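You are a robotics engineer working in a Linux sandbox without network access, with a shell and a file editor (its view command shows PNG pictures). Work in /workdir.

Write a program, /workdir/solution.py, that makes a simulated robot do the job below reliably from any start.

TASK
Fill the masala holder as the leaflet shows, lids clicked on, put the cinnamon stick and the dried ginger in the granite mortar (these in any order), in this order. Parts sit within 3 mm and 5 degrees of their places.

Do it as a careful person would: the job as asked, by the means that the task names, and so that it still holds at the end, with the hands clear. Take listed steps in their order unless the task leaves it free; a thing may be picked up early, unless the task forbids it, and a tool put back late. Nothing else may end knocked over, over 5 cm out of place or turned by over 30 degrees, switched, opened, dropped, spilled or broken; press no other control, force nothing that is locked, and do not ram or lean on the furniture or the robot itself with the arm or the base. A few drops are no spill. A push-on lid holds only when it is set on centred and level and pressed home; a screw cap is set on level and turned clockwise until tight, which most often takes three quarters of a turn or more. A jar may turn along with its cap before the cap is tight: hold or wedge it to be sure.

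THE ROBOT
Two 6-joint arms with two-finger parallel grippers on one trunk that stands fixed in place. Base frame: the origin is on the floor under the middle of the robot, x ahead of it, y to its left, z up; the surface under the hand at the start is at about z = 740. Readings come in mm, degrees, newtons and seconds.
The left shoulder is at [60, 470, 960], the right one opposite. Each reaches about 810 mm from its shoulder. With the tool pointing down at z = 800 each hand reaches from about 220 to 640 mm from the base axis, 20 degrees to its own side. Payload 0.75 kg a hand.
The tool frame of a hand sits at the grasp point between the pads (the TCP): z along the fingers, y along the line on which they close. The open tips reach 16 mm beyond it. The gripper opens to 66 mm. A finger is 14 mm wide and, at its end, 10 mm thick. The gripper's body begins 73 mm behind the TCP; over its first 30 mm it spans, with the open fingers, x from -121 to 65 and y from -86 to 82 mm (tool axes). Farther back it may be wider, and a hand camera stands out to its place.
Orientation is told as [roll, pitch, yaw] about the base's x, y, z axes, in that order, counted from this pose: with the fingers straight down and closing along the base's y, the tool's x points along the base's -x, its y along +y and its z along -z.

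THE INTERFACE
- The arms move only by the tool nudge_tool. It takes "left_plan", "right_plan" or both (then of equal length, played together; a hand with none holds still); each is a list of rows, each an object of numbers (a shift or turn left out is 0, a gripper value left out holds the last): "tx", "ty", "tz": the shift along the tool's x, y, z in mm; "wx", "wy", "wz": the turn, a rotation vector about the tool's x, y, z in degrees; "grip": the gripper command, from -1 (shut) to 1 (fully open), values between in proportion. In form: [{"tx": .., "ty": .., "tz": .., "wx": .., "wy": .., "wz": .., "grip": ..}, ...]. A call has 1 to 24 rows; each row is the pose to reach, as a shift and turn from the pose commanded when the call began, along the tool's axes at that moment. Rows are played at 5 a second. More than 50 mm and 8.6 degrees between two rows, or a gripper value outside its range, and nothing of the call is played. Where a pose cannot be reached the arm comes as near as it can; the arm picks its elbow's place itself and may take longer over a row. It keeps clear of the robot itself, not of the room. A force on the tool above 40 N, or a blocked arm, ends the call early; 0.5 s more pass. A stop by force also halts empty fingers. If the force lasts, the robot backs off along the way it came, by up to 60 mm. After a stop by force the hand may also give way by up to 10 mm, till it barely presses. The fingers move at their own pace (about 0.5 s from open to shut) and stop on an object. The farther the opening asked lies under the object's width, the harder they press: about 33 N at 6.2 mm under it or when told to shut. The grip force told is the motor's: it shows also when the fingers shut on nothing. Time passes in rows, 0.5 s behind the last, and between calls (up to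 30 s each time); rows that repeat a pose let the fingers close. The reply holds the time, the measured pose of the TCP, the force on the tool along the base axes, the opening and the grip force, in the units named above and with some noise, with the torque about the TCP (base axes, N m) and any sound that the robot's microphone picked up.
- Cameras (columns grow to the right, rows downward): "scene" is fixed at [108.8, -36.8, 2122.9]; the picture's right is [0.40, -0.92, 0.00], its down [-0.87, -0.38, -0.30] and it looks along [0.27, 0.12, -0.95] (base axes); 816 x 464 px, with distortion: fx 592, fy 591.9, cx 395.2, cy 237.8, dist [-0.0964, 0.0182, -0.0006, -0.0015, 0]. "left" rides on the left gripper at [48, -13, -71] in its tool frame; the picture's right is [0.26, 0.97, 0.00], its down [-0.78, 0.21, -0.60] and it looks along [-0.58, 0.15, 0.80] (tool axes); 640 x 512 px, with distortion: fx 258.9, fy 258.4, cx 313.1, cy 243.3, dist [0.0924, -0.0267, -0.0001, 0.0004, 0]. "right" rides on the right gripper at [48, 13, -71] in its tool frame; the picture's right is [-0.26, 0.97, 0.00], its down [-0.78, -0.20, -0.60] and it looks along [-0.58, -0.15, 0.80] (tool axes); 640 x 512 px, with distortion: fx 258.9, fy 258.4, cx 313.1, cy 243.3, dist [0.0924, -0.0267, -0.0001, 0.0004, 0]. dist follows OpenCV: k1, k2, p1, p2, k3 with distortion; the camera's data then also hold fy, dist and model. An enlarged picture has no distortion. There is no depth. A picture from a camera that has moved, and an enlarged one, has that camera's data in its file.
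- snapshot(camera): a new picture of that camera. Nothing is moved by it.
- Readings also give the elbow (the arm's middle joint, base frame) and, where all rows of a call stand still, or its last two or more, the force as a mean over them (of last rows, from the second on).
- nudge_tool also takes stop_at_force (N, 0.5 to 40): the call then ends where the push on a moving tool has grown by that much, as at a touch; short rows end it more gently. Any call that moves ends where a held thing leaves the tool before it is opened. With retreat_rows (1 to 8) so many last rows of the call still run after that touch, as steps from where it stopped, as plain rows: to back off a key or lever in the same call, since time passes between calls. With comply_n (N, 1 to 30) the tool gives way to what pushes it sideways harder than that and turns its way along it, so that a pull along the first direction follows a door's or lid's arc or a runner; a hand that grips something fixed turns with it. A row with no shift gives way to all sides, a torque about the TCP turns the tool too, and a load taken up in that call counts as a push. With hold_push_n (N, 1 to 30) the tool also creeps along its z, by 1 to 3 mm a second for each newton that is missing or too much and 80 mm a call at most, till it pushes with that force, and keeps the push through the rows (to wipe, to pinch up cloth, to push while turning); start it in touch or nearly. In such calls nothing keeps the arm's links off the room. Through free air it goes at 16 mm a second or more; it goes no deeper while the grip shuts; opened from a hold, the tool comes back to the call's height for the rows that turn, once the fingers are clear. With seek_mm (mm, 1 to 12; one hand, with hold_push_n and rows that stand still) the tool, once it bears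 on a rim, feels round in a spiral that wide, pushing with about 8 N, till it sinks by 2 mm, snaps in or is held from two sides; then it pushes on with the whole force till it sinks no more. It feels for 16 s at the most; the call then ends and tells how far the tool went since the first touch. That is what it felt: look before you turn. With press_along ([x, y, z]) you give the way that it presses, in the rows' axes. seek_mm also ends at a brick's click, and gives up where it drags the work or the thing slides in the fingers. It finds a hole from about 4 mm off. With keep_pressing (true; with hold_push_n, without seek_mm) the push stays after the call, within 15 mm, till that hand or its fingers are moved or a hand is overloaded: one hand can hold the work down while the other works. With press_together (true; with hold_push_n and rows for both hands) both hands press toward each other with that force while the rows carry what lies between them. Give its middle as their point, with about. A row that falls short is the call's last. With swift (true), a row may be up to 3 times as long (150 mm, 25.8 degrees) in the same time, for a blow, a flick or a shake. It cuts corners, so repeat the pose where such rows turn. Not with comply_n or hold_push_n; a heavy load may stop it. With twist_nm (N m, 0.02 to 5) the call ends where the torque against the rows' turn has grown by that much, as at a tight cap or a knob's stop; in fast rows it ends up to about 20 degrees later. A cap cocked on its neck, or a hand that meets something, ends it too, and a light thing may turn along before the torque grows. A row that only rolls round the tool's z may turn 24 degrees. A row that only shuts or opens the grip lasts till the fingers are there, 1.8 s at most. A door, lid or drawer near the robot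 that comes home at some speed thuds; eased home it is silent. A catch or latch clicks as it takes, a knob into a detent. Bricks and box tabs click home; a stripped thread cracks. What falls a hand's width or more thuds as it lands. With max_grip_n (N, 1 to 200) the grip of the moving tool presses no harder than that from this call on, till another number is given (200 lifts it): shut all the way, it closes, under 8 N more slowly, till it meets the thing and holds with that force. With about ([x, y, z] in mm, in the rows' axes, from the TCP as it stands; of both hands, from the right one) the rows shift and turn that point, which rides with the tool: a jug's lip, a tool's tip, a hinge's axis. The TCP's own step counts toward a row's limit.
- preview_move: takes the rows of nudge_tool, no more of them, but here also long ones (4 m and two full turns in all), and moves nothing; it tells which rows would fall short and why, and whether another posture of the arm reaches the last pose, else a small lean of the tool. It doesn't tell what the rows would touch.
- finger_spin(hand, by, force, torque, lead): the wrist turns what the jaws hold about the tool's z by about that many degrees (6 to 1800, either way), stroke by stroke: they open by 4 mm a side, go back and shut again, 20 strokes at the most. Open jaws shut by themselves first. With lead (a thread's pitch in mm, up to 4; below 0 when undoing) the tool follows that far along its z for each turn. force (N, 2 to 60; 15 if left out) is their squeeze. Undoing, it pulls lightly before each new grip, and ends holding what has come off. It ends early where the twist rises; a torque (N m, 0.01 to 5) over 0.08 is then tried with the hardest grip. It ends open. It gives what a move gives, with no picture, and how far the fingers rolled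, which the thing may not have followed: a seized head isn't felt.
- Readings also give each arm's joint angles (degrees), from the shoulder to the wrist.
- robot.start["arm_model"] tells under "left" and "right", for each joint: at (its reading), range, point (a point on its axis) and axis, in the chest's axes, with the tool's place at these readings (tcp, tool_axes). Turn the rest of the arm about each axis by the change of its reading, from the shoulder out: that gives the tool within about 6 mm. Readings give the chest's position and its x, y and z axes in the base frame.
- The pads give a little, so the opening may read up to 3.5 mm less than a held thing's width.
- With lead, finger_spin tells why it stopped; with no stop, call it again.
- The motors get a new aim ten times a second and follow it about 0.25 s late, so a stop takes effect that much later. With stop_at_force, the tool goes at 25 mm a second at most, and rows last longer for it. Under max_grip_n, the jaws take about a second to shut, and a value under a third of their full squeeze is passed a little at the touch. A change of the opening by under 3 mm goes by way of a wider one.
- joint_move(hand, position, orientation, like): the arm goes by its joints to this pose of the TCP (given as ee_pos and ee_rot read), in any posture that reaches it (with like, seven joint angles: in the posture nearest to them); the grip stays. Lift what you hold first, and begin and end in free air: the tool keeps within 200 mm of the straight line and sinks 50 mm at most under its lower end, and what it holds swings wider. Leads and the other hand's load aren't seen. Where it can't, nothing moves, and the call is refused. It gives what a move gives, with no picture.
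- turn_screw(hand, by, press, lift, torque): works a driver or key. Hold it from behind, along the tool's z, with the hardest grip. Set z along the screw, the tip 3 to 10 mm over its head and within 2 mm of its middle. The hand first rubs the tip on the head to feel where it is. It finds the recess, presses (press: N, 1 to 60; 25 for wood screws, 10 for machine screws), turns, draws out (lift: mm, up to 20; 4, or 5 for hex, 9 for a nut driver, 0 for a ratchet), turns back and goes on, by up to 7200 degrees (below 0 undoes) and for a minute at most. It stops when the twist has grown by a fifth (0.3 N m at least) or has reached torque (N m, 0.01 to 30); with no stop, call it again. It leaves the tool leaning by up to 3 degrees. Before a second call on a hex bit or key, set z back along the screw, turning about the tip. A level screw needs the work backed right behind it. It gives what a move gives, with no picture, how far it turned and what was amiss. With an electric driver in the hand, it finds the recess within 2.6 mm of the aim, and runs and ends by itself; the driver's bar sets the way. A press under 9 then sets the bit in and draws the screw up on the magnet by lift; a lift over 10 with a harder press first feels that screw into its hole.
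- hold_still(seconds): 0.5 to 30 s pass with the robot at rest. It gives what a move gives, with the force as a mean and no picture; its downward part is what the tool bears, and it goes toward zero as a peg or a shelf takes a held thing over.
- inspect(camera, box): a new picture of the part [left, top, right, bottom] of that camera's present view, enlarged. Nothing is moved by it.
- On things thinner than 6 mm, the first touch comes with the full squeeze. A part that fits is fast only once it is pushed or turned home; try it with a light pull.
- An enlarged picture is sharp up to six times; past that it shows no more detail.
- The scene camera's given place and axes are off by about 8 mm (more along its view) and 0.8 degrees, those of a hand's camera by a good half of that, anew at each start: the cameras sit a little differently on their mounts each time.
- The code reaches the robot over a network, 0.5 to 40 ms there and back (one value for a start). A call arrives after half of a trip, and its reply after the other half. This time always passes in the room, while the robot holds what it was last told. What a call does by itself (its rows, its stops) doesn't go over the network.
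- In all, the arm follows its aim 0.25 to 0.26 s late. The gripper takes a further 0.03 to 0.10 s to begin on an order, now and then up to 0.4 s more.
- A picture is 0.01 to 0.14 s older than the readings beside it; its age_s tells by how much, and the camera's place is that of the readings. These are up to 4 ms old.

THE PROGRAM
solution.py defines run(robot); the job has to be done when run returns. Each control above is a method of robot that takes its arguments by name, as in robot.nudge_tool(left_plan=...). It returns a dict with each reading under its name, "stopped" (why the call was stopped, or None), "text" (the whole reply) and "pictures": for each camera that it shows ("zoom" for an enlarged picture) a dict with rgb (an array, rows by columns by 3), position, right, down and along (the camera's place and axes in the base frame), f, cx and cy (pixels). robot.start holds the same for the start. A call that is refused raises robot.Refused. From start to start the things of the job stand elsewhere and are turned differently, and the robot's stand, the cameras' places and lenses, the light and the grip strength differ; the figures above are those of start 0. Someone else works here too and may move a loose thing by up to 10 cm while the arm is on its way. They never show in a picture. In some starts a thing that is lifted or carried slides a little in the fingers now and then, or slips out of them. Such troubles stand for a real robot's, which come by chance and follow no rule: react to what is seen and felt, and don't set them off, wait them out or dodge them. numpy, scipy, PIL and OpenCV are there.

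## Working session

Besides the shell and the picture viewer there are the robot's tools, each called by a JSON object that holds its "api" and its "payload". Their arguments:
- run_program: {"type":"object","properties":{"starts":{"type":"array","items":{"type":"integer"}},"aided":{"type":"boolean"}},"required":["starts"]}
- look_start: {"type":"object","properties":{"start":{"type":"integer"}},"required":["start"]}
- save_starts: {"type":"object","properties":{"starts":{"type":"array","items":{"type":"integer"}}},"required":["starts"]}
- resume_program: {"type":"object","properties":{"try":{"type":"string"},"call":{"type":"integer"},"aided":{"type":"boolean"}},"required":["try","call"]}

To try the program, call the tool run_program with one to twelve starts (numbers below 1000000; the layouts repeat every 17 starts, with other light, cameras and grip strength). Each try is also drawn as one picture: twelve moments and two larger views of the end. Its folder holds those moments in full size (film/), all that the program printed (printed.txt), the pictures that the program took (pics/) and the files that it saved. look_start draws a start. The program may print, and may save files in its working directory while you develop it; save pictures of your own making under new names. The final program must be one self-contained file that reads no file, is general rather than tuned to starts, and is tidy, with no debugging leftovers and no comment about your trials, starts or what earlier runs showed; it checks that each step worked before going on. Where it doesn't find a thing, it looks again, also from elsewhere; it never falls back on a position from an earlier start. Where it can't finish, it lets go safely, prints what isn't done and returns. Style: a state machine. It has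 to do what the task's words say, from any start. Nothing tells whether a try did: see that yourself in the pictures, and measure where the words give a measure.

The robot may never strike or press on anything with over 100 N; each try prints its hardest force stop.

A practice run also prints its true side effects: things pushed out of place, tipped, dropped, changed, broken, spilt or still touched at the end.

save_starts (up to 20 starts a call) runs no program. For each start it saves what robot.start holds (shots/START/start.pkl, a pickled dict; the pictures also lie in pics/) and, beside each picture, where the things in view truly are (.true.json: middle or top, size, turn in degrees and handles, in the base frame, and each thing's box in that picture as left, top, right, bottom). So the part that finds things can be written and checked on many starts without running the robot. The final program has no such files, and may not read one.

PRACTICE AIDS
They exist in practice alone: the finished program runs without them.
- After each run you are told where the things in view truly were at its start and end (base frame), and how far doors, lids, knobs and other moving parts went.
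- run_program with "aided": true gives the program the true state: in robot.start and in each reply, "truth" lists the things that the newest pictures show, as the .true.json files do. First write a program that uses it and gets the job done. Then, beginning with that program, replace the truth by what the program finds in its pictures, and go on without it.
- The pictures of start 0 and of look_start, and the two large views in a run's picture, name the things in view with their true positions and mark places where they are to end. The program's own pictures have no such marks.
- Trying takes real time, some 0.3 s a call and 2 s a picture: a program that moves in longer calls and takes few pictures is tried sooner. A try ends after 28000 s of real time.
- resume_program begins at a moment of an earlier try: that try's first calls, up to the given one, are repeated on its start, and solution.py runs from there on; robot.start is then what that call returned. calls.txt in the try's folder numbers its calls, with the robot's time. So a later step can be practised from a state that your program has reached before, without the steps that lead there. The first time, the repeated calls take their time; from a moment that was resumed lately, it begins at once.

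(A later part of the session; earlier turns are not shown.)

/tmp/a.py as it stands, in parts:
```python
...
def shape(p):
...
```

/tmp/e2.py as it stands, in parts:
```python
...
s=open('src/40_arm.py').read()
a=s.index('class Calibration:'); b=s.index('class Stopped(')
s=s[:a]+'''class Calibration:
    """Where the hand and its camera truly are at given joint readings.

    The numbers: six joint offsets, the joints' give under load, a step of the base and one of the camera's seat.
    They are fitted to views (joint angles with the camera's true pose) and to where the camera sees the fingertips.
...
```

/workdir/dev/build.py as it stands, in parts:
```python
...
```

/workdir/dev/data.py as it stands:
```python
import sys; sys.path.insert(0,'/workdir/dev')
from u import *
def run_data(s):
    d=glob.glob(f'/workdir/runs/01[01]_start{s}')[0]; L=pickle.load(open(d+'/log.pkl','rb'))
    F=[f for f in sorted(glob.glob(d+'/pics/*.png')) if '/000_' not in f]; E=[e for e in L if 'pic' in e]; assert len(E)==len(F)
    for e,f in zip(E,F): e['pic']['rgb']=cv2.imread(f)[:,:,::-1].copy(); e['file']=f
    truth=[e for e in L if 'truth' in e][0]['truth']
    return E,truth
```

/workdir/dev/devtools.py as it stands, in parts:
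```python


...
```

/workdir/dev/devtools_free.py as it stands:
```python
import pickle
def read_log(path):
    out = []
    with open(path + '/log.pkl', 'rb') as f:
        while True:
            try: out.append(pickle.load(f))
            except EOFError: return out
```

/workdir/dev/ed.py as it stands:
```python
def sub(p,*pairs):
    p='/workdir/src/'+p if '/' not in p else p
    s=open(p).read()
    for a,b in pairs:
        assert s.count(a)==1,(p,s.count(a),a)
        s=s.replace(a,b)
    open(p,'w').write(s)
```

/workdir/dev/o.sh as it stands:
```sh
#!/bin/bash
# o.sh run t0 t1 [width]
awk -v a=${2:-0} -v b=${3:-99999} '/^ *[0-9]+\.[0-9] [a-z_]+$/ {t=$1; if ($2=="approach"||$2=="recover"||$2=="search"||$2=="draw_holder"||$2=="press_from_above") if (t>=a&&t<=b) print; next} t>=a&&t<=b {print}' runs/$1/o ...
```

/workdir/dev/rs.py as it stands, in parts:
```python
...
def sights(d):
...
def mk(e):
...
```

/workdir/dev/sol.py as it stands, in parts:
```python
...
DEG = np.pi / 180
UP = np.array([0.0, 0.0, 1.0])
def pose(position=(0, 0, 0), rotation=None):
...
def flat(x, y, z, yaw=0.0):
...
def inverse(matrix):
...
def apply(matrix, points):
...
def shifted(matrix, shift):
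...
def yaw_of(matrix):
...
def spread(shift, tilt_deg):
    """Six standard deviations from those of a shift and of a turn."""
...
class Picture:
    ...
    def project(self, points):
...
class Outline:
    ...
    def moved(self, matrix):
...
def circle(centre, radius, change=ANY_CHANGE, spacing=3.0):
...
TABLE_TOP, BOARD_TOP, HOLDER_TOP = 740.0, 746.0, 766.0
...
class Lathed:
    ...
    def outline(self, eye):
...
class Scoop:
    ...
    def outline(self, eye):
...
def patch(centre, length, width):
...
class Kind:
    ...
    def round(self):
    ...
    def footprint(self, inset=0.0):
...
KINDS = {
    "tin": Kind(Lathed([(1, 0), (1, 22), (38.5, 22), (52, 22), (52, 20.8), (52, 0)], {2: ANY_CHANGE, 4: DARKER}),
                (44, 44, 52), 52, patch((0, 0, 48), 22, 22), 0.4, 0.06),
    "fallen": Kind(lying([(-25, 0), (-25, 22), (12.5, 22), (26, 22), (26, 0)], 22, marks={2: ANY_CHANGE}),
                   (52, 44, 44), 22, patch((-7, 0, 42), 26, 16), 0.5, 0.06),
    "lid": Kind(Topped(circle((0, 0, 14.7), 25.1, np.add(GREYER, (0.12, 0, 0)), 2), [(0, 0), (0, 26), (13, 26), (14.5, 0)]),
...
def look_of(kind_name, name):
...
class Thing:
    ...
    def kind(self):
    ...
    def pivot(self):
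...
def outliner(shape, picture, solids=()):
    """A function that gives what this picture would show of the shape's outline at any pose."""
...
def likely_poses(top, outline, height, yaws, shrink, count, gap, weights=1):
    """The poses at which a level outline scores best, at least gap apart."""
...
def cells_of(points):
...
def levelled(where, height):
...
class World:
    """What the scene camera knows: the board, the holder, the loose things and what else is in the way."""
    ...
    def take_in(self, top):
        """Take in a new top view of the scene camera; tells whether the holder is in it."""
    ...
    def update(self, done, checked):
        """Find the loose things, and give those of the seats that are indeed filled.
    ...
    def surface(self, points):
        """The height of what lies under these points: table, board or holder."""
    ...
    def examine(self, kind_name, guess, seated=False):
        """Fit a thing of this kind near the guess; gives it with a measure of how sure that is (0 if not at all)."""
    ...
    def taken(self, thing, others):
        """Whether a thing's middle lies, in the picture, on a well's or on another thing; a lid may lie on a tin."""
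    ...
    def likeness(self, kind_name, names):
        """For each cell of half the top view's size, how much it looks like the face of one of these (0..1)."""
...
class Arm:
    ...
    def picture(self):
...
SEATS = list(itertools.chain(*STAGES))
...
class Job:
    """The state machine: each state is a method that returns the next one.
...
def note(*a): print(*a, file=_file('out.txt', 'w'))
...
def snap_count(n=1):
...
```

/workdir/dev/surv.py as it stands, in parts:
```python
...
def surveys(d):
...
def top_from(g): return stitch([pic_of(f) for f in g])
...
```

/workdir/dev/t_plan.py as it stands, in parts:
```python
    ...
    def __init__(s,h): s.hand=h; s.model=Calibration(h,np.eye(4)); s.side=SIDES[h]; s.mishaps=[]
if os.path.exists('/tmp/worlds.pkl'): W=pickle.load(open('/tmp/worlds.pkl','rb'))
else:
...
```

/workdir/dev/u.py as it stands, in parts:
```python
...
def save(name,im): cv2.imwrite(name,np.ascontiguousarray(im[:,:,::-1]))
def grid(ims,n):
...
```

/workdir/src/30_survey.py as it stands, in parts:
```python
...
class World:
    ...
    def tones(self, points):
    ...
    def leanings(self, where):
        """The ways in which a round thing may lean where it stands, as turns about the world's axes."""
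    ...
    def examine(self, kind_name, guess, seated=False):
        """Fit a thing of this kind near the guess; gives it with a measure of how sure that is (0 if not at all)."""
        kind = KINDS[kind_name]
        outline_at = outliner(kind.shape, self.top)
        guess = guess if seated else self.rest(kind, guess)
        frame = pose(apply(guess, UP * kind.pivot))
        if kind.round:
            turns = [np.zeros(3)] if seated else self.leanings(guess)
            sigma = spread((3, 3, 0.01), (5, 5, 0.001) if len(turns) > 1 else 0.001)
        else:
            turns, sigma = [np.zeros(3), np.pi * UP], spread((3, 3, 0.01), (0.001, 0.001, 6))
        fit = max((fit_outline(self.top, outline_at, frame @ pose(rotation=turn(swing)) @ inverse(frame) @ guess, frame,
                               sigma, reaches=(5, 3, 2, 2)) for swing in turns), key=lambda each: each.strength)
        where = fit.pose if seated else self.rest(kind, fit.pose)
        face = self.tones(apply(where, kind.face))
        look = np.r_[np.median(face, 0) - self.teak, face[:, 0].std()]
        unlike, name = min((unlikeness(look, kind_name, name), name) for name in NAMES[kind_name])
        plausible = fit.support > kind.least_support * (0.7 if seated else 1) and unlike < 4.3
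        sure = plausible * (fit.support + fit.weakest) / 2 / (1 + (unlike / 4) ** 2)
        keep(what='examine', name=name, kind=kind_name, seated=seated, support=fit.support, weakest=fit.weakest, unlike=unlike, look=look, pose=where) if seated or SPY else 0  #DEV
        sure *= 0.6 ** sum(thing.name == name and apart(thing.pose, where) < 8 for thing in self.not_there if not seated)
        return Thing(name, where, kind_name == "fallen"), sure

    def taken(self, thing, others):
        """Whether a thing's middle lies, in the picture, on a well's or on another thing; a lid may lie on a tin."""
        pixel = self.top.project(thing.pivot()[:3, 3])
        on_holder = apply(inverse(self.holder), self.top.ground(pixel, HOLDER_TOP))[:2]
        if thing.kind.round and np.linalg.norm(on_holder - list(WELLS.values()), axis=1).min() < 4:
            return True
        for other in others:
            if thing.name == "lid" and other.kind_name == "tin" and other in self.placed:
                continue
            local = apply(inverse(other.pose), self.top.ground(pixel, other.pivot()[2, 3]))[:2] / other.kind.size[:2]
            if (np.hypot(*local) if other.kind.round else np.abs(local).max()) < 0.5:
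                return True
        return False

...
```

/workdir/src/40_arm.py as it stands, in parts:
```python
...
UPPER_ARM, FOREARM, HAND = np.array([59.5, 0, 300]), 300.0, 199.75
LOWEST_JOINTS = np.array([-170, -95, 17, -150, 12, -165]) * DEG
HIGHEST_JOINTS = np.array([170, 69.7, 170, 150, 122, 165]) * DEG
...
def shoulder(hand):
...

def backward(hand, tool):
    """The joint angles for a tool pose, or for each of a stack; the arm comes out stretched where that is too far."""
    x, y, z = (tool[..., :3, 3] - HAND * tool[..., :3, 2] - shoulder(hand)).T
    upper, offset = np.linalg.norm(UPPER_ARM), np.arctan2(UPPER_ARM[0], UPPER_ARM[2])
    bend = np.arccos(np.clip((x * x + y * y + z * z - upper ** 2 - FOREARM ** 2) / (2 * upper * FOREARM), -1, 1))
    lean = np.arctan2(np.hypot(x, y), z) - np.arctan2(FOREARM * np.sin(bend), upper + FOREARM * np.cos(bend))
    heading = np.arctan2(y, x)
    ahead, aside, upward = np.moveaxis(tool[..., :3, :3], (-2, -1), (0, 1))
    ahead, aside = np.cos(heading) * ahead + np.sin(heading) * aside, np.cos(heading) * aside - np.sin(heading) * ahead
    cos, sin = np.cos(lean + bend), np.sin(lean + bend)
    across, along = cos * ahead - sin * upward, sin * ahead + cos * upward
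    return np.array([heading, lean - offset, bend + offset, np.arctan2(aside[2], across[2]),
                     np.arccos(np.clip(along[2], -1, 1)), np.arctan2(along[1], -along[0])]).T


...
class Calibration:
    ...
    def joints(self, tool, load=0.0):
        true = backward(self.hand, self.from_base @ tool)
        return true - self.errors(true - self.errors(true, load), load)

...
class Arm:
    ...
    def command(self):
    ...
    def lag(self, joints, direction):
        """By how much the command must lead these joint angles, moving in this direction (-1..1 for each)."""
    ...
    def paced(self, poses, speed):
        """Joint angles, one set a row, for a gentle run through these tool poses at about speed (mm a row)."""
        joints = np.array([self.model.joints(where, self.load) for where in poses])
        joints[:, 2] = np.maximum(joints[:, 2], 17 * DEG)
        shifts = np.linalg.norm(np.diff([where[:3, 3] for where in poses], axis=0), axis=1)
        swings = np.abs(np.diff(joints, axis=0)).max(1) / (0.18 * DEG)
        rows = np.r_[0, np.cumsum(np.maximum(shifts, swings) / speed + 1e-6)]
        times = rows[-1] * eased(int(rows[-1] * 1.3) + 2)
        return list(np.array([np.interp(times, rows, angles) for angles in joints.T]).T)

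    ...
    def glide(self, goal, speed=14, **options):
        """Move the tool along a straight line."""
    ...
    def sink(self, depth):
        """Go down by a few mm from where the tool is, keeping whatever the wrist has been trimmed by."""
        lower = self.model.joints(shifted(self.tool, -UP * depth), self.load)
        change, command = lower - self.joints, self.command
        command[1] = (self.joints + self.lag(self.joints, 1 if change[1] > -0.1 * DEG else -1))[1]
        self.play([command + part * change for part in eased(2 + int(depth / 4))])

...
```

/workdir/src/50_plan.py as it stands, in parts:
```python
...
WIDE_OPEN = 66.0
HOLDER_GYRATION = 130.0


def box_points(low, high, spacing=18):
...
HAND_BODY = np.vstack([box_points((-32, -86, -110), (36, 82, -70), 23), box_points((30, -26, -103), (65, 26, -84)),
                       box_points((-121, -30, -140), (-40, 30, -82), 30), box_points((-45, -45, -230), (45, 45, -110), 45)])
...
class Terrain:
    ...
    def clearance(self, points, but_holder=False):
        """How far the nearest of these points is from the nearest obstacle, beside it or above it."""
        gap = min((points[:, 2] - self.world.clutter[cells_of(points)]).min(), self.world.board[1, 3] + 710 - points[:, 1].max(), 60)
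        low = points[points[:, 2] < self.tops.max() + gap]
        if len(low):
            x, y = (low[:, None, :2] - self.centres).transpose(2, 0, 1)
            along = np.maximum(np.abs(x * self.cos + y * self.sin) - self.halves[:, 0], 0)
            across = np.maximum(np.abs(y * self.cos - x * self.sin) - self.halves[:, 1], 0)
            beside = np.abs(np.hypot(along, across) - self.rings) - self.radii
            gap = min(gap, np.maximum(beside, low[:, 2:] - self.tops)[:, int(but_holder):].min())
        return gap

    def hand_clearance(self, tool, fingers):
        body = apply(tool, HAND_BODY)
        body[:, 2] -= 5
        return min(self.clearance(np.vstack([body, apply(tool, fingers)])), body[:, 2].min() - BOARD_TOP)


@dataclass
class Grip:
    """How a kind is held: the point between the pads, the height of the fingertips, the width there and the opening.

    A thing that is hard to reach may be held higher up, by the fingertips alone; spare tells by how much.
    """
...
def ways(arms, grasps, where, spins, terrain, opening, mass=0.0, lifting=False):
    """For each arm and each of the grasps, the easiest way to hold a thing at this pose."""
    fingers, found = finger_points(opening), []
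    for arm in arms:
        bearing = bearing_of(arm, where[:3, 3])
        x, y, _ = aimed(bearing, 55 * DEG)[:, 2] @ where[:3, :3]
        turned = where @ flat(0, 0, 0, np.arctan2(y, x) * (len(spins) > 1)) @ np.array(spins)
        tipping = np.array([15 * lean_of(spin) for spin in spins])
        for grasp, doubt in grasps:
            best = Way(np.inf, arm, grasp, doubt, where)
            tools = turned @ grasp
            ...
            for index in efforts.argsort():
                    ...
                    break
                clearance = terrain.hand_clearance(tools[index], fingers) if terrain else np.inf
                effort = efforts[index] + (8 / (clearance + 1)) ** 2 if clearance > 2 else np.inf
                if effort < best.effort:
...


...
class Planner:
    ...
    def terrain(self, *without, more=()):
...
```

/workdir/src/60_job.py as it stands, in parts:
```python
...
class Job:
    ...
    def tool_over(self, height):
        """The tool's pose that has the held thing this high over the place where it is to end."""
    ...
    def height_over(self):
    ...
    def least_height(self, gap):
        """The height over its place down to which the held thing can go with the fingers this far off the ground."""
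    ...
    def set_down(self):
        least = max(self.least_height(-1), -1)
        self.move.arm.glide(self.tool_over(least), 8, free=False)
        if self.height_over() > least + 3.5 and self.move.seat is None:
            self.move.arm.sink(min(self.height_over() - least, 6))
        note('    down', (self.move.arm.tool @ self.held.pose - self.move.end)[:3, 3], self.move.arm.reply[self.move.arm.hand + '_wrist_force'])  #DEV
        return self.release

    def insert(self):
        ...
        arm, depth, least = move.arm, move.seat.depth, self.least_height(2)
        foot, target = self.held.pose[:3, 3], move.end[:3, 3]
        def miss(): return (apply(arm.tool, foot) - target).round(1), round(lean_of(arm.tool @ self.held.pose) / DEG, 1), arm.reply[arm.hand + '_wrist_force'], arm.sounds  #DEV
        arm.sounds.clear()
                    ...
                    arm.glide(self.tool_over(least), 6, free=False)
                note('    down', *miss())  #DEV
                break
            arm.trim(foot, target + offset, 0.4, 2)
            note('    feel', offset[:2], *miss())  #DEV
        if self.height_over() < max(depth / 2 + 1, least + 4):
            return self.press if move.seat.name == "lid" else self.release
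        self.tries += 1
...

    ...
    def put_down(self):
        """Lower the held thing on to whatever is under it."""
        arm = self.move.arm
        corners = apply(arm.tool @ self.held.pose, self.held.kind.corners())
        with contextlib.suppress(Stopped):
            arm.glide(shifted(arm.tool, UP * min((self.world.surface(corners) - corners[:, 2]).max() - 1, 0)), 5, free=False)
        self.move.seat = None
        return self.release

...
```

```bash
cd /workdir && grep -n -A32 "mortar right to" runs/019_start47/out.txt | cut -c1-150 | sed 's/  */ /g' | head -44; T=$(grep -A14 "mortar right to" runs/019_start47/out.txt | grep " carry" | awk '{print int($1)}'); ./py dev/tr.py 019_start47 $T $((T+26)) | sed 's/  */ /g' | cut -c1-170
```

```text
230: mortar right to None tilt 30 effort 14.6
231- 504.4 approach
232- found [-0.6 -0.55 -0.8 ] lean 0.0 (0.0) yaw -0.0 support 0.85 0.76 129
233- 513.4 grasp
234- found [-0.46 0.67 -0.5 ] lean 0.2 (0.0) yaw -0.0 support 0.83 0.80 114
235- at [0.28 0.1 0.68] dz -0.7 q2 36.6 q5 44.9
236- width 13.5 32.9
237- 518.4 carry
238- 530.1 aim
239- in hand [ 0.13 0.61 1.71 1.38 -0.71 0.28] support 0.82 75 width 13.5
240- 530.1 set_down
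241- down [4.37 4.46 9.38] [-2.3, -2.5, -3.4]
242- 533.7 release
243- 537.4 survey
244- 208 holder [505.61 70.4 ] -97.2 mor(486,86,766/3) pes(562,-224,746/0) sco(356,-216,746/0) cin(332,59,746/0) gin(323,191,746/0)
245- 542.4 choose
246- mortar left to mortar in its recess tilt 16 effort 0.8
247- 542.4 approach
248- found [-2.55 2.49 -0.07] lean 0.2 (3.3) yaw 0.0 support 0.89 0.87 181
249- 548.3 grasp
250- found [ 0.07 -0.3 0.37] lean 0.4 (0.2) yaw -0.0 support 0.92 0.88 172
251- at [-0.32 -0.19 0.01] dz 0.1 q2 39.8 q5 47.4
252- width 11.9 33.2
253- 553.4 carry
254- 558.0 aim
255- in hand [ 1.26 -1.2 -0.55 -0.01 -0.38 -0.25] support 0.86 119 width 11.9
256- holder [-0.35 -0.47 -1.02 -0.08 0.09 0. ] support 0.97 139
257- 558.0 insert
258- trimmed [ 0.3 0.2 18.7] 0.3 [-0.7, 0.6, -3.6] []
259- entered [0.1 0.3 6. ] 0.4 [0.2, 0.4, -4.1] []
260- down [ 0.9 -1. 1. ] 0.1 [-2.0, 1.2, 1.6] []
261- 565.6 release
262- 569.3 check
518.4 r 2 [ 505. -240. 798.] q [ 16.4 36.6 94.3 42. 45. -101.7] lag [-0. -1.4 -0.3 0. -0.2 0.5] F [-1.7, 0.0, 0.0] w 13.5 
524.0 r 24 [531. -93. 903.] q [ 33.8 35. 74.9 22.6 41.8 -43.6] lag [ 0.1 -0.8 -1.2 0.3 -0.2 0.6] F [-5.4, -2.5, -4.2] w 13.5 
529.3 r 24 [499. 64. 866.] q [ 53. 58.8 37.1 -10.6 52.4 23.9] lag [ 0.2 -1.7 1. -0.6 -1.5 0.9] F [0.0, -0.4, -4.4] w 13.5 
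530.1 r 1 [499. 64. 858.] q [ 53. 58.8 38.8 -10.9 50.7 24.3] lag [ 0.1 -1.2 0.1 -0.4 -1. 0.8] F [1.2, 0.9, -2.7] w 13.5 
 sight ?
532.6 r 7 [500. 65. 829.] q [ 53.4 61.9 38.1 -12.7 48.9 25.9] lag [ 0.2 -0.7 -1.5 -0.3 0.2 0.5] F [-1.6, -2.8, -3.4] w 13.5 
533.7 r 3 [501. 67. 831.] q [ 53.4 62.1 37.7 -13. 48.8 25.8] lag [ 0.2 -1.1 -0.8 -0.2 -0.3 0.8] F [-2.3, -2.5, -3.4] w 13.5 
534.7 r 2 [500. 66. 829.] q [ 53.4 62.2 37.8 -13. 48.8 25.8] lag [-0. -1.9 -0.5 -0. -0.1 0. ] F [1.1, 1.7, -4.7] w 13.5 
535.6 r 2 [500. 67. 829.] q [ 53.4 62.1 37.8 -12.9 48.6 25.8] lag [-0. -1.8 -0.6 -0.1 0.1 0. ] F [-0.2, -1.0, -1.0] w 23.2 
537.4 r 6 [500. 68. 872.] q [ 53.4 59.9 34. -11.6 54.4 23.9] lag [ 0. -3.4 -0.9 -0.1 0.4 -0.1] F [-0.1, 0.8, -2.0] w 23.2 
542.4 r 22 [ 60. -148. 1094.] q [ 90. -10.4 95.2 0. 89.6 -0.1] lag [ 0.1 -1.4 -0.2 0.1 0.4 0. ] F [0.5, 2.4, 1.2] w 23.2 
```

```bash
cd /workdir && cat > /tmp/e7.py <<'EOF'
from ed import sub
sub('40_arm.py',
("np.array([-170, -95, 17, -150, 12, -165])","np.array([-170, -95, 22, -150, 12, -165])"),
('''def backward(hand, tool):
    """The joint angles for a tool pose, or for each of a stack; the arm comes out stretched where that is too far."""
''','''def backward(hand, tool, least_elbow=0.0):
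    """The joint angles for a tool pose, or for each of a stack; where that is too far, the hand ends nearer the shoulder."""
'''),
("""(2 * upper * FOREARM), -1, 1))
""","""(2 * upper * FOREARM), -1, 1))
    bend = np.maximum(bend, least_elbow - offset)
"""),
("        true = backward(self.hand, self.from_base @ tool)\n","        true = backward(self.hand, self.from_base @ tool, LOWEST_JOINTS[2] + self.numbers[2])\n"),
("        joints[:, 2] = np.maximum(joints[:, 2], 17 * DEG)\n",""),
("""        command[1] = (self.joints + self.lag(self.joints, 1 if change[1] > -0.1 * DEG else -1))[1]
""","""        if change[1] > -0.1 * DEG:
            command[1] = max(command[1], self.joints[1] + self.lag(self.joints, 1)[1])
        else:
            command[1] = self.joints[1] + self.lag(self.joints, -1)[1]
"""))
sub('50_plan.py',
("""        gap = min((points[:, 2] - self.world.clutter[cells_of(points)]).min(), self.world.board[1, 3] + 710 - points[:, 1].max(), 60)
""","""        gap = min((points[:, 2] - self.world.clutter[cells_of(points)]).min(), 60)
"""),
("""body[:, 2].min() - BOARD_TOP)

""","""body[:, 2].min() - BOARD_TOP)

    def working_room(self, tool, fingers):
        \"\"\"The hand's clearance, also from the wall on the left.\"\"\"
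        to_wall = self.world.board[1, 3] + BOARD_TO_WALL - apply(tool, HAND_BODY)[:, 1].max()
        return min(self.hand_clearance(tool, fingers), to_wall)

"""),
("HOLDER_GYRATION = 130.0\n","HOLDER_GYRATION = 130.0\nBOARD_TO_WALL = 710.0\n"),
("clearance = terrain.hand_clearance(tools[index], fingers) if terrain","clearance = terrain.working_room(tools[index], fingers) if terrain"))
sub('60_job.py',
("""        least = max(self.least_height(-1), -1)
        self.move.arm.glide(self.tool_over(least), 8, free=False)
        if self.height_over() > least + 3.5 and self.move.seat is None:
            self.move.arm.sink(min(self.height_over() - least, 6))
""","""        arm, least, before = self.move.arm, max(self.least_height(-1), -1), np.inf
        arm.glide(self.tool_over(least), 8, free=False)
        while self.move.seat is None and least + 3 < self.height_over() < before - 0.7:
            before = self.height_over()
            arm.sink(min(before - least, 6))
"""),
('''        """Lower the held thing on to whatever is under it."""
        arm = self.move.arm
        corners = apply(arm.tool @ self.held.pose, self.held.kind.corners())
        with contextlib.suppress(Stopped):
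            arm.glide(shifted(arm.tool, UP * min((self.world.surface(corners) - corners[:, 2]).max() - 1, 0)), 5, free=False)
''','''        """Lower the held thing, level, on to whatever is under it."""
        arm = self.move.arm
        where = arm.tool @ self.held.pose
        height = min(self.world.surface(apply(where, self.held.kind.footprint())).max() - 1, where[2, 3])
        with contextlib.suppress(Stopped):
            arm.glide(levelled(where, height) @ inverse(self.held.pose), 5, free=False)
'''),
("""                note('    down', *miss())  #DEV
                break
""","""                note('    down', *miss())  #DEV
                if self.height_over() < home or not arm.pinned:
                    break
"""),
("        if self.height_over() < max(depth / 2 + 1, least + 4):\n","        if self.height_over() < home:\n"),
("""        foot, target = self.held.pose[:3, 3], move.end[:3, 3]
""","""        foot, target, home = self.held.pose[:3, 3], move.end[:3, 3], max(depth / 2 + 1, least + 4)
"""))
EOF
./py /tmp/e7.py && python dev/build.py dev && cat dev/x_lift.py | head -30; grep -n " 2[56][0-9]\.[0-9]" runs/019_start42/calls.txt | cut -c1-110 | head -20; (./py dev/t_plan.py 13 0 1 2 3 4 5 6 7 > /tmp/p1.txt & ./py dev/t_plan.py 8 9 10 11 12 14 15 16 > /tmp/p2.txt; wait; cat /tmp/p1.txt /tmp/p2.txt | grep -c . ; grep NONE /tmp/p?.txt; cat /tmp/p1.txt /tmp/p2.txt | tr '|' '\n' | awk -F/ '/^[0-9]+ /{split($0,a," "); s=a[1]} $2>=12 {printf "%s:%s  ", s, $0}')
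```

```text
2306 lines


def run(robot):
    start = robot.start
    hand = min(SIDES, key=lambda h: abs(start[h + '_gripper_width'] - 14))
    start['pictures'] = {hand: robot.snapshot(camera=hand)['pictures'][hand]}
    arm = Arm(robot, hand); arm.load = 0.5
    try:
        arm.resync()
    except Exception as e: note('resync', e)
    j = backward(hand, arm.reading); heading = 8 * DEG * -arm.side
    R = rot_z(heading - j[0]) @ arm.reading[:3, :3]
    arm.glide(shifted(arm.tool, 100 * UP))
    def at(d, z): return pose(np.r_[(shoulder(hand) + d * rot_z(heading)[:, 0])[:2], z], aimed(heading, 42 * DEG, j[5] * 0))
    arm.sweep(backward(hand, at(500, 960)))
    for d in (560, 590, 610, 630, 650, 670, 690):
        arm.glide(at(d, 880), free=False)
        z0, q0 = arm.tool[2, 3], arm.joints[1]
        try:
            arm.glide(at(d - 10, 935), free=False)
        except Stopped as e:
            note(d, 'STOPPED', e); break
        finally:
            note(d, 'T2 %.2f' % torques(hand, arm.joints, -4.9 * UP)[1], 'z %.0f -> %.0f' % (z0, arm.tool[2, 3]), 'q2 %.1f -> %.1f' % (q0 / DEG, arm.joints[1] / DEG), 'want %.1f' % (arm.model.joints(at(d - 10, 935), .5)[1] / DEG), 'lag', (arm.command - arm.joints) / DEG)
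149:149 250.1 s nudge_tool
150:150 255.5 s nudge_tool
151:151 257.2 s nudge_tool
152:152 257.2 s snapshot
153:153 259.7 s nudge_tool
154:154 260.6 s nudge_tool
155:155 261.8 s nudge_tool
156:156 263.5 s nudge_tool
157:157 268.3 s nudge_tool
158:158 268.3 s inspect
159:159 268.3 s inspect
160:160 268.3 s inspect
161:161 268.4 s inspect
162:162 268.4 s inspect
163:163 268.4 s inspect
164:164 268.4 s inspect
165:165 268.4 s inspect
166:166 268.5 s inspect
167:167 268.5 s inspect
168:168 268.5 s inspect
0Traceback (most recent call last):
  File "/workdir/dev/t_plan.py", line 1, in <module>
    from tops import *
  File "/workdir/dev/tops.py", line 8, in <module>
    TOPS=pickle.load(open('/tmp/tops.pkl','rb'))
                     ~~~~^^^^^^^^^^^^^^^^^^^^^^
FileNotFoundError: [Errno 2] No such file or directory: '/tmp/tops.pkl'
Traceback (most recent call last):
  File "/workdir/dev/t_plan.py", line 1, in <module>
    from tops import *
  File "/workdir/dev/tops.py", line 8, in <module>
    TOPS=pickle.load(open('/tmp/tops.pkl','rb'))
                     ~~~~^^^^^^^^^^^^^^^^^^^^^^
FileNotFoundError: [Errno 2] No such file or directory: '/tmp/tops.pkl'
```

```bash
cd /workdir && ls -la /tmp/worlds.pkl; ls runs/010_start0 runs/017_start3; sed -i "s|^TOPS=pickle.load(open('/tmp/tops.pkl','rb'))|import os; TOPS=pickle.load(open('/tmp/tops.pkl','rb')) if os.path.exists('/tmp/tops.pkl') else None|" dev/tops.py; cp /tmp/worlds.pkl dev/worlds.pkl; sed -i "s|/tmp/worlds.pkl|/workdir/dev/worlds.pkl|g" dev/t_plan.py; cat > dev/allplans.sh <<'EOF'
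#!/bin/bash
cd /workdir; ./py dev/t_plan.py 13 0 1 2 3 4 5 6 7 > /tmp/p1.txt & ./py dev/t_plan.py 8 9 10 11 12 14 15 16 > /tmp/p2.txt; wait; cat /tmp/p1.txt /tmp/p2.txt | grep -c . ; grep NONE /tmp/p?.txt; cat /tmp/p1.txt /tmp/p2.txt | tr '|' '\n' | awk -F/ '/^[0-9]+ /{split($0,a," "); s=a[1]} $2>=12 {printf "%s:%s  ", s, $0}'
EOF
chmod +x dev/allplans.sh; dev/allplans.sh
```

```text
-rw-r--r-- 1 agent agent 30426420 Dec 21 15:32 /tmp/worlds.pkl
runs/010_start0:
calls.txt
film.png
log.pkl
out.txt
printed.txt
solution.py

runs/017_start3:
calls.txt
film.png
log.pkl
out.txt
printed.txt
solution.py
Still running in the background as job /tmp/bash_jobs.1000/ad57c377fec7 (pid 1313).
```

```bash
cd /workdir && cat > dev/x_resume.py <<'EOF'


def run(robot):
    start = robot.start
    start['pictures'] = {c: robot.snapshot(camera=c)['pictures'][c] for c in ('scene', 'left', 'right')}
    snap_count(3)
    job = Job(robot)
    job.done = [s for s in SEATS if any(w in s.title for w in DONE)]
    job.run()
DONE = []
EOF
top -bn1 | head -12; free -m; cat /tmp/p1.txt /tmp/p2.txt | cut -c1-30
```

```text
top - 16:51:01 up 14 min,  0 users,  load average: 2.00, 1.79, 1.02
Tasks: 76 total, 3 running, 73 sleep, 0 d-sleep, 0 stopped, 0 zombie
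%Cpu(s): 97.8 us,  2.2 sy,  0.0 ni,  0.0 id,  0.0 wa,  0.0 hi,  0.0 si,  0.0 st 
MiB Mem :   3987.3 total,   3668.1 free,    388.2 used,    106.9 buff/cache     
MiB Swap:      0.0 total,      0.0 free,      0.0 used.   3599.1 avail Mem 

  PID USER      PR  NI    VIRT    RES    SHR S  %CPU  %MEM     TIME+ COMMAND
 1323 agent     20   0  509560 121552  45104 R 100.8   3.0   7:55.11 python3.13
 1324 agent     20   0  509496 121952  45556 R  96.0   3.0   7:31.75 python3.13
  405 root      20   0       0      0      0 I   4.8   0.0   0:03.97 kdamond.0
    1 root      10 -10   65208  12552   9632 S   0.0   0.3   0:05.92 process_a+
    2 root      20   0       0      0      0 S   0.0   0.0   0:00.00 kthreadd
               total        used        free      shared  buff/cache   available
Mem:            3987         388        3668          13         106        3599
Swap:              0           0           0
13 28s tea L45/9|pep L30/5|car
0 32s >lid L24/7|pep L24/3|tea
1 123s >lid L48/13|car L30/5|>
2 108s pep L16/2|tea L35/5|car
3 94s >lid L52/17|pep L35/6|ca
4 38s pep L16/3|tea L39/7|car 
5 63s pep L24/3|>tea L0/6|tea 
8 70s car L35/5|clo L16/3|>pep
9 45s pep L16/3|tea L35/4|car 
10 299s >gin R0/4|PULL left [-
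11 99s >lid L42/16|>gin R35/11
12 72s pep R24/3|car L24/3|>te
```

```bash
cd /workdir && tail -3 /tmp/bash_jobs.1000/ad57c377fec7/stdout; echo; python dev/build.py dev/x_resume.py
```

```text
solution.py
17
13:>mor R24/14  0:mor R45/14  1:1 123s >lid L48/13  3:3 94s >lid L52/17  5:mor R45/14  6:>tea L42/12  6:mor R39/13  7:>lid L42/14  8:>tea L64/25  10:>pes R0/14  11:11 99s >lid L42/16  16:>cin L24/12  
2316 lines
```

{"api": "resume_program", "payload": {"try": "019_start42", "call": 157}}

```text
start 42: the program ran to its end; ended at 1025 s after 478 calls; force stops 0; side effects: none; picture: runs/020_start42/film.png
truly, at the start (base frame, mm): teak masala holder middle [507.0, -44.0, 756.0], turned -90.0 degrees; clove tin middle [318.0, 127.0, 772.0], turned 178.0 degrees; cardamom tin middle [538.0, 458.0, 766.0], turned -74.0 degrees; pepper tin middle [436.0, 388.0, 770.0], turned 169.0 degrees; tea leaf tin middle [694.0, 76.0, 769.0], turned -119.0 degrees; granite mortar middle [475.0, -339.0, 773.0], turned -160.0 degrees; granite pestle middle [581.0, -324.0, 760.0], turned -90.0 degrees; wooden scoop middle [355.0, -227.0, 755.0], turned 113.0 degrees; steel tin lid middle [513.0, 289.0, 753.0], turned -9.0 degrees; steel tin lid middle [489.0, 189.0, 753.0], turned 137.0 degrees; steel tin lid middle [655.0, 331.0, 753.0], turned 54.0 degrees; steel tin lid middle [662.0, 190.0, 753.0], turned -102.0 degrees; cinnamon stick middle [377.0, 191.0, 754.0], turned -138.0 degrees; dried ginger middle [364.0, -66.0, 754.0], turned 20.0 degrees; cream work board middle [492.0, -44.0, 745.0], turned -90.0 degrees
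truly, at the end (base frame, mm): teak masala holder middle [507.0, -44.0, 756.0], turned -90.0 degrees; clove tin middle [571.0, 77.0, 780.0], turned -125.0 degrees; cardamom tin middle [334.0, 299.0, 772.0], turned 79.0 degrees; pepper tin middle [572.0, -85.0, 780.0], turned 91.0 degrees; tea leaf tin middle [572.0, -164.0, 780.0], turned 145.0 degrees; granite mortar middle [475.0, -339.0, 773.0], turned -160.0 degrees; granite pestle middle [581.0, -324.0, 760.0], turned -90.0 degrees; wooden scoop middle [355.0, -227.0, 755.0], turned 113.0 degrees; steel tin lid middle [513.0, 289.0, 753.0], turned -9.0 degrees; steel tin lid middle [489.0, 189.0, 753.0], turned 137.0 degrees; steel tin lid middle [655.0, 331.0, 753.0], turned 54.0 degrees; steel tin lid middle [662.0, 190.0, 753.0], turned -102.0 degrees; cinnamon stick middle [377.0, 191.0, 754.0], turned -138.0 degrees; dried ginger middle [364.0, -66.0, 754.0], turned 20.0 degrees
Setback: no way is seen to get the cardamom tin in its well
Setback: no way is seen to get the cardamom tin in its well
Setback: no way is seen to get the cardamom tin in its well
Setback: no way is seen to get the cardamom tin in its well
Setback: no way is seen to get the cardamom tin in its well
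Setback: no way is seen to get the cardamom tin in its well
Setback: no way is seen to get the cardamom tin in its well
Setback: no way is seen to get the cardamom tin in its well
Not done: cardamom tin in its well
Not done: lid on the clove tin
Not done: lid on the cardamom tin
Not done: lid on the pepper tin
Not done: lid on the tea tin
Not done: mortar in its recess
Not done: pestle in its slot
Not done: scoop in its slot
Not done: cinnamon in the mortar
Not done: ginger in the mortar
```

```bash
cd /workdir && dev/o.sh 020_start42 0 450 200 | head -24; cat > /tmp/s1.py <<'EOF'
from surv import *
G=surveys('runs/020_start42'); print(len(G))
ims=[]
for g in (G[0],G[-1]):
    top=top_from(g); u,v=top.project(np.array([334,297,770.])).astype(int); ims.append(cv2.resize(top.rgb[v-90:v+90,u-90:u+90],None,fx=3,fy=3))
save('/tmp/m.png',np.hstack(ims)[...,::-1])
EOF
./py /tmp/s1.py
```

```text
 16 holder [507.42 -41.56] -89.1 mor(479,-337,746/0) pep(432,384,744/12) clo(317,127,746/0) tea(341,-137,746/0) lid(510,292,746/0) lid(651,335,746/0) lid(488,191,746/0) lid(660,194,746/0) pes(585,-
 fingers [-3.09 0.17 7.66 0.29 -0.11 0.06] support 0.98 115
 left 7 worst 1.7 offsets [ 1.14 -0.06 -0.26 -1.69 -2.63 -0.06] base [-14.05 -0.01 -0.4 -0.01 -0.08 0. ] mount [-0.1 1.92 -7.89 -0.12 0.35 0.26]
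 fingers [-3.58 3.96 2.74 0.29 0.33 -0.83] support 0.99 117
 right 7 worst 1.4 offsets [ 1.6 0.02 -0.15 -3.57 0.32 2.37] base [ 6.37 1.03 -0.6 0.1 -0.3 0. ] mount [-4.81 -0.35 -3.38 -0.18 0.18 0.31]
 43 holder [507.42 -41.56] -89.1 mor(479,-337,746/0) pep(432,384,744/12) clo(317,127,746/0) tea(341,-137,746/0) car!(567,6,766/0) lid(510,292,746/0) lid(488,191,746/0) lid(651,335,746/0) lid(660,19
 cardamom left to None tilt 48 effort 6.0
 399.2 approach
 found [ 2.64 -0.69 1. ] lean 4.0 (0.0) yaw -4.1 support 0.39 0.30 57
 found [-8.71 1.36 -0.94] lean 9.6 (0.0) yaw -5.4 support 0.48 0.45 57
 found [-0.1 0.49 -0.65] lean 11.2 (9.6) yaw -1.2 support 0.51 0.48 74
 at [-0.11 -0.19 -0.34] dz 0.3 q2 60.2 q5 40.8
 width 43.7 22.9
 wider 7.5 1.00 127 from 0.66 84
 in hand [-10.4 -1.06 0.5 -0.78 -0.75 0.87] support 1.00 127 width 43.7
 down [ 1.6 -2.11 0.7 ] [0.0, -1.7, 0.7]
 60 holder [507.43 -41.55] -89.1 mor(479,-337,746/0) pep(432,384,744/12) clo(317,127,746/0) tea(341,-137,746/0) lid(510,292,746/0) lid(488,191,746/0) lid(651,335,746/0) lid(660,194,746/0) pes(585,-
 439.7 search
15
```

View /tmp/m.png

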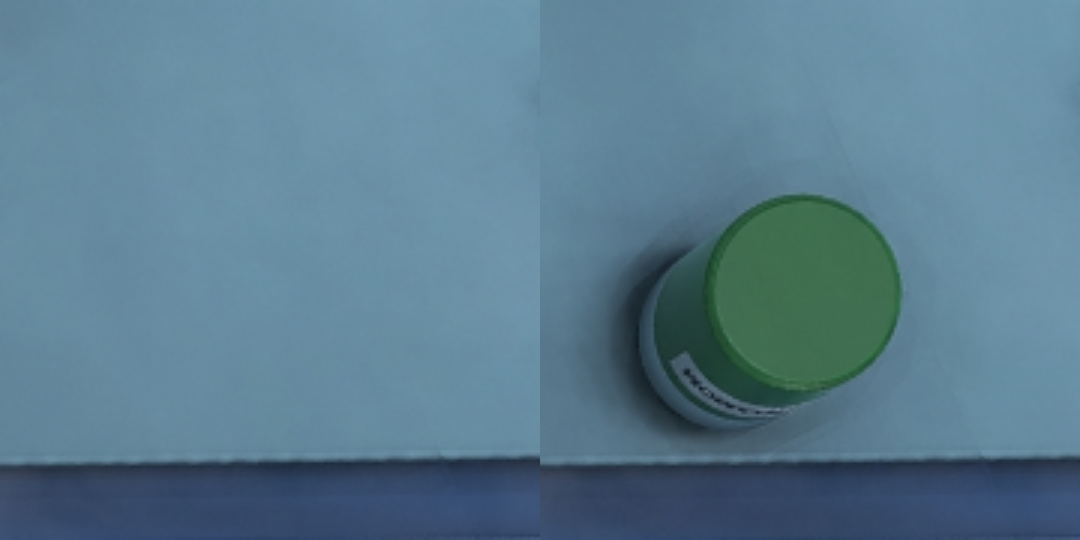

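```bash
cd /workdir && cat dev/u.py | grep -A4 "def save\|def grid"; cat dev/sh.py; cat > /tmp/s1.py <<'EOF'
from surv import *
from rs import *
G=surveys('runs/020_start42')
ims=[]
for g in (G[0],G[1]):
    top=top_from(g); u,v=top.project(np.array([567,6,790.])).astype(int); ims.append(cv2.resize(top.rgb[v-80:v+80,u-100:u+100],(640,512)))
S=[e for e in sights('runs/020_start42')][14:18]
for e in S: ims.append(mk(e).picture.rgb); print(e['call'])
cv2.imwrite('/tmp/m.png',cv2.resize(np.vstack([np.hstack(ims[:3]),np.hstack(ims[3:6])]),None,fx=.7,fy=.7,interpolation=cv2.INTER_AREA)[...,::-1])
EOF
./py /tmp/s1.py
```

```text
def save(name,im): cv2.imwrite(name,np.ascontiguousarray(im[:,:,::-1]))
def grid(ims,n):
    ims=list(ims)
    H=max(i.shape[0] for i in ims); W=max(i.shape[1] for i in ims)
    ims=[np.pad(i,((0,H-i.shape[0]),(0,W-i.shape[1]),(0,0))) for i in ims]
    while len(ims)%n: ims.append(np.zeros_like(ims[0]))
"""sh.py run ncols scale call.. : overlay of what the program believed"""
import sys
from rs import *
d='runs/'+sys.argv[1]; S={e['call']:e for e in sights(d)}
ims=[]
for c in sys.argv[4:]:
    c=int(c)
    if c in S:
        s=mk(S[c]); im=canvas(s,2,1.2)
        if s.held: dots(im,s,outliner(s.held.kind.shape,s.picture,s.solids(s.held)[-1:])(s.tool@s.held.pose),(255,0,0))
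        for t in s.things: dots(im,s,outliner(t.kind.shape,s.picture,s.solids(t))(t.pose),(0,255,0))
    else:
        im=cv2.imread(glob.glob(f'{d}/pics/{c:03d}_*.png')[0])[:,:,::-1]; im=cv2.resize(im,(1280,int(1280*im.shape[0]/im.shape[1])))
    text(im,str(c)); k=float(sys.argv[3])/2
    ims.append(cv2.resize(im[:800],None,fx=k,fy=k,interpolation=cv2.INTER_AREA))
save('/tmp/m.png',grid(ims,int(sys.argv[2])))
269
271
274
280
```

View /tmp/m.png

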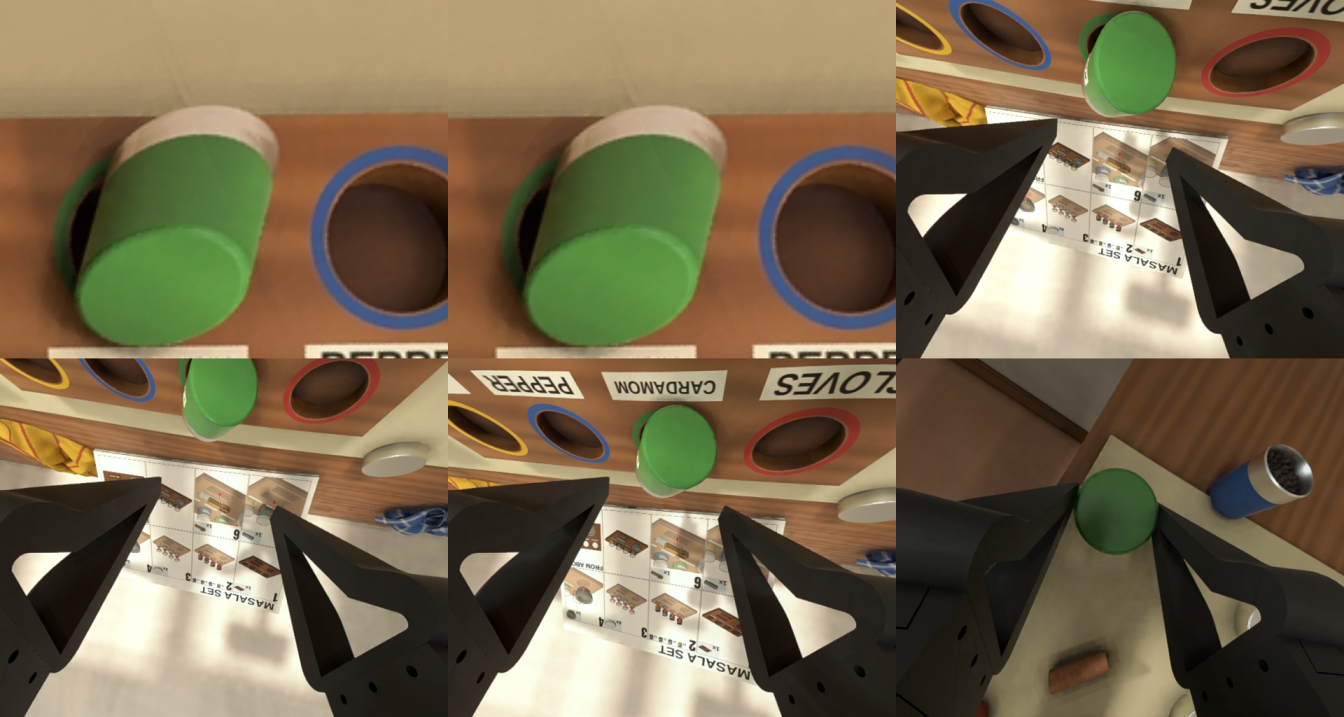

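```bash
cd /workdir && cat > /tmp/s2.py <<'EOF'
from surv import *
import sol
G=surveys('runs/020_start42')
w=World(); w.take_in(top_from(G[0])); w.update([],set())
kind=KINDS['fallen']; top=w.top
template = kind.shape.outline(UP * 1e5).moved(pose(-UP * kind.pivot)); template = template[::1 + len(template.points) // 60]
gs=list(likely_poses(top, template, BOARD_TOP + kind.pivot, np.arange(0, 360, 7.5) * DEG, 2, 18, 14, w.likeness('fallen',['cardamom'])))
ims=[]
L=[]
sol.SPY=True; sol.keep=lambda **k:L.append(k)
for g in gs[:6]:
    t,sure=w.examine('fallen',shifted(g,-UP*22)); e=L[-1]
    print(g[:2,3].round(),round(yaw_of(g)/DEG),'->',t.pose[:3,3].round(),round(yaw_of(t.pose)/DEG),t.name,'sure %.2f sup %.2f weak %.2f unlike %.1f'%(sure,e['support'],e['weakest'],e['unlike']),e['look'], w.taken(t,w.things))
    o=outliner(kind.shape,top)(t.pose); u,v=top.project(t.pivot()[:3,3]).astype(int); im=cv2.resize(top.rgb[v-70:v+70,u-70:u+70],None,fx=3,fy=3)
    for a,b in (top.project(o.points)-(u-70,v-70)+.5)*3: cv2.circle(im,(int(a),int(b)),2,(255,0,0),-1)
    ims.append(im)
save('/tmp/m.png',grid(ims[:3],3))
EOF
./py /tmp/s2.py
```

```text
[578. -13.] -22 -> [567.   3. 766.] -23 cardamom sure 0.00 sup 0.33 weak 0.25 unlike 2.5 [-0.09 -1.53  0.44  0.07] False
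[589.   1.] -82 -> [576.  16. 766.] 96 cardamom sure 0.00 sup 0.29 weak 0.24 unlike 2.2 [-0.15 -1.4   0.35  0.25] False
[543.  -9.] -180 -> [533.   8. 766.] -180 cardamom sure 0.00 sup 0.30 weak 0.18 unlike 2.7 [-0.   -1.64  0.63  0.05] False
[543.  11.] -180 -> [533.  24. 766.] 180 cardamom sure 0.00 sup 0.18 weak 0.12 unlike 2.8 [-0.05 -1.66  0.62  0.03] False
[557. -10.] 0 -> [549.   4. 766.] 1 cardamom sure 0.00 sup 0.27 weak 0.22 unlike 2.7 [ 0.   -1.63  0.57  0.07] False
[562.   6.] 90 -> [554.  21. 766.] 91 cardamom sure 0.00 sup 0.30 weak 0.22 unlike 2.7 [-0.06 -1.61  0.48  0.09] False
```

View /tmp/m.png

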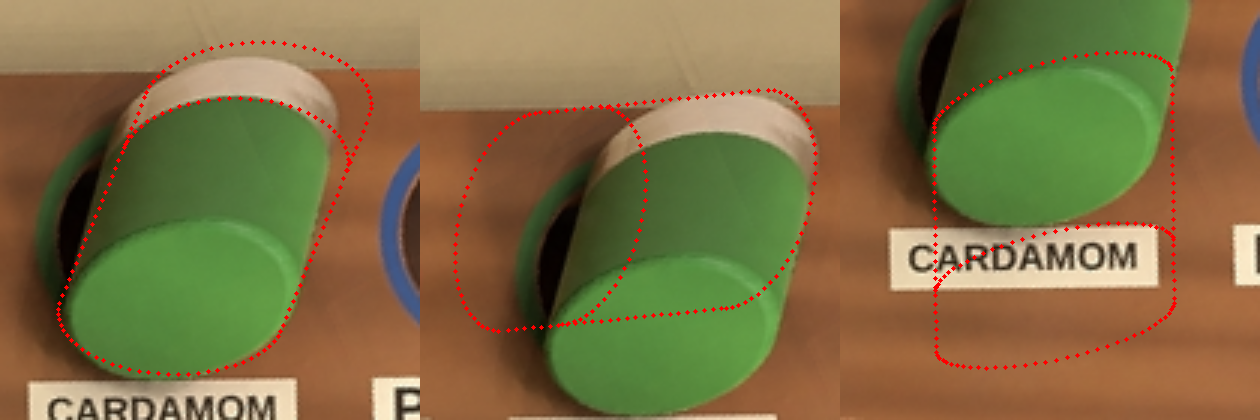

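```bash
cd /workdir && cat > /tmp/e8.py <<'EOF'
from ed import sub
sub('30_survey.py',
("""        else:
            turns, sigma = [np.zeros(3), np.pi * UP], spread((3, 3, 0.01), (0.001, 0.001, 6))
""","""        else:
            askew = not seated and len(self.leanings(guess)) > 2
            turns, sigma = [np.zeros(3), np.pi * UP], spread((3, 3, 0.01), (*[8 if askew else 0.001] * 2, 6))
"""),
("""        plausible = fit.support >""","""        if kind_name == "fallen":
            where = self.mouth_ahead(name, where)
        plausible = fit.support >"""),
('''    def taken(self, thing, others):
''','''    def mouth_ahead(self, name, where):
        """The pose of a fallen tin, turned if need be so that its bare steel end lies toward +x."""
        ends = [np.median(self.tones(apply(where, patch((x, 0, 43), 6, 14))), 0) - self.teak for x in (-19, 19)]
        behind, ahead = (np.linalg.norm(end[1:] - look_of("fallen", name)[0, 1:3]) for end in ends)
        return where @ flat(0, 0, 0, np.pi * (ahead < behind))

    def taken(self, thing, others):
'''))
EOF
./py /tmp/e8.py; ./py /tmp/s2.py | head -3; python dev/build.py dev
```

```text
[578. -13.] -22 -> [563.   7. 769.] -23 cardamom sure 0.00 sup 0.42 weak 0.32 unlike 2.5 [-0.1  -1.52  0.42  0.07] False
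[589.   1.] -82 -> [576.  17. 766.] -84 cardamom sure 0.00 sup 0.27 weak 0.20 unlike 2.2 [-0.15 -1.4   0.35  0.24] False
[543.  -9.] -180 -> [534.   7. 766.] -179 cardamom sure 0.00 sup 0.24 weak 0.11 unlike 2.7 [-0.   -1.64  0.63  0.05] False
2315 lines
```

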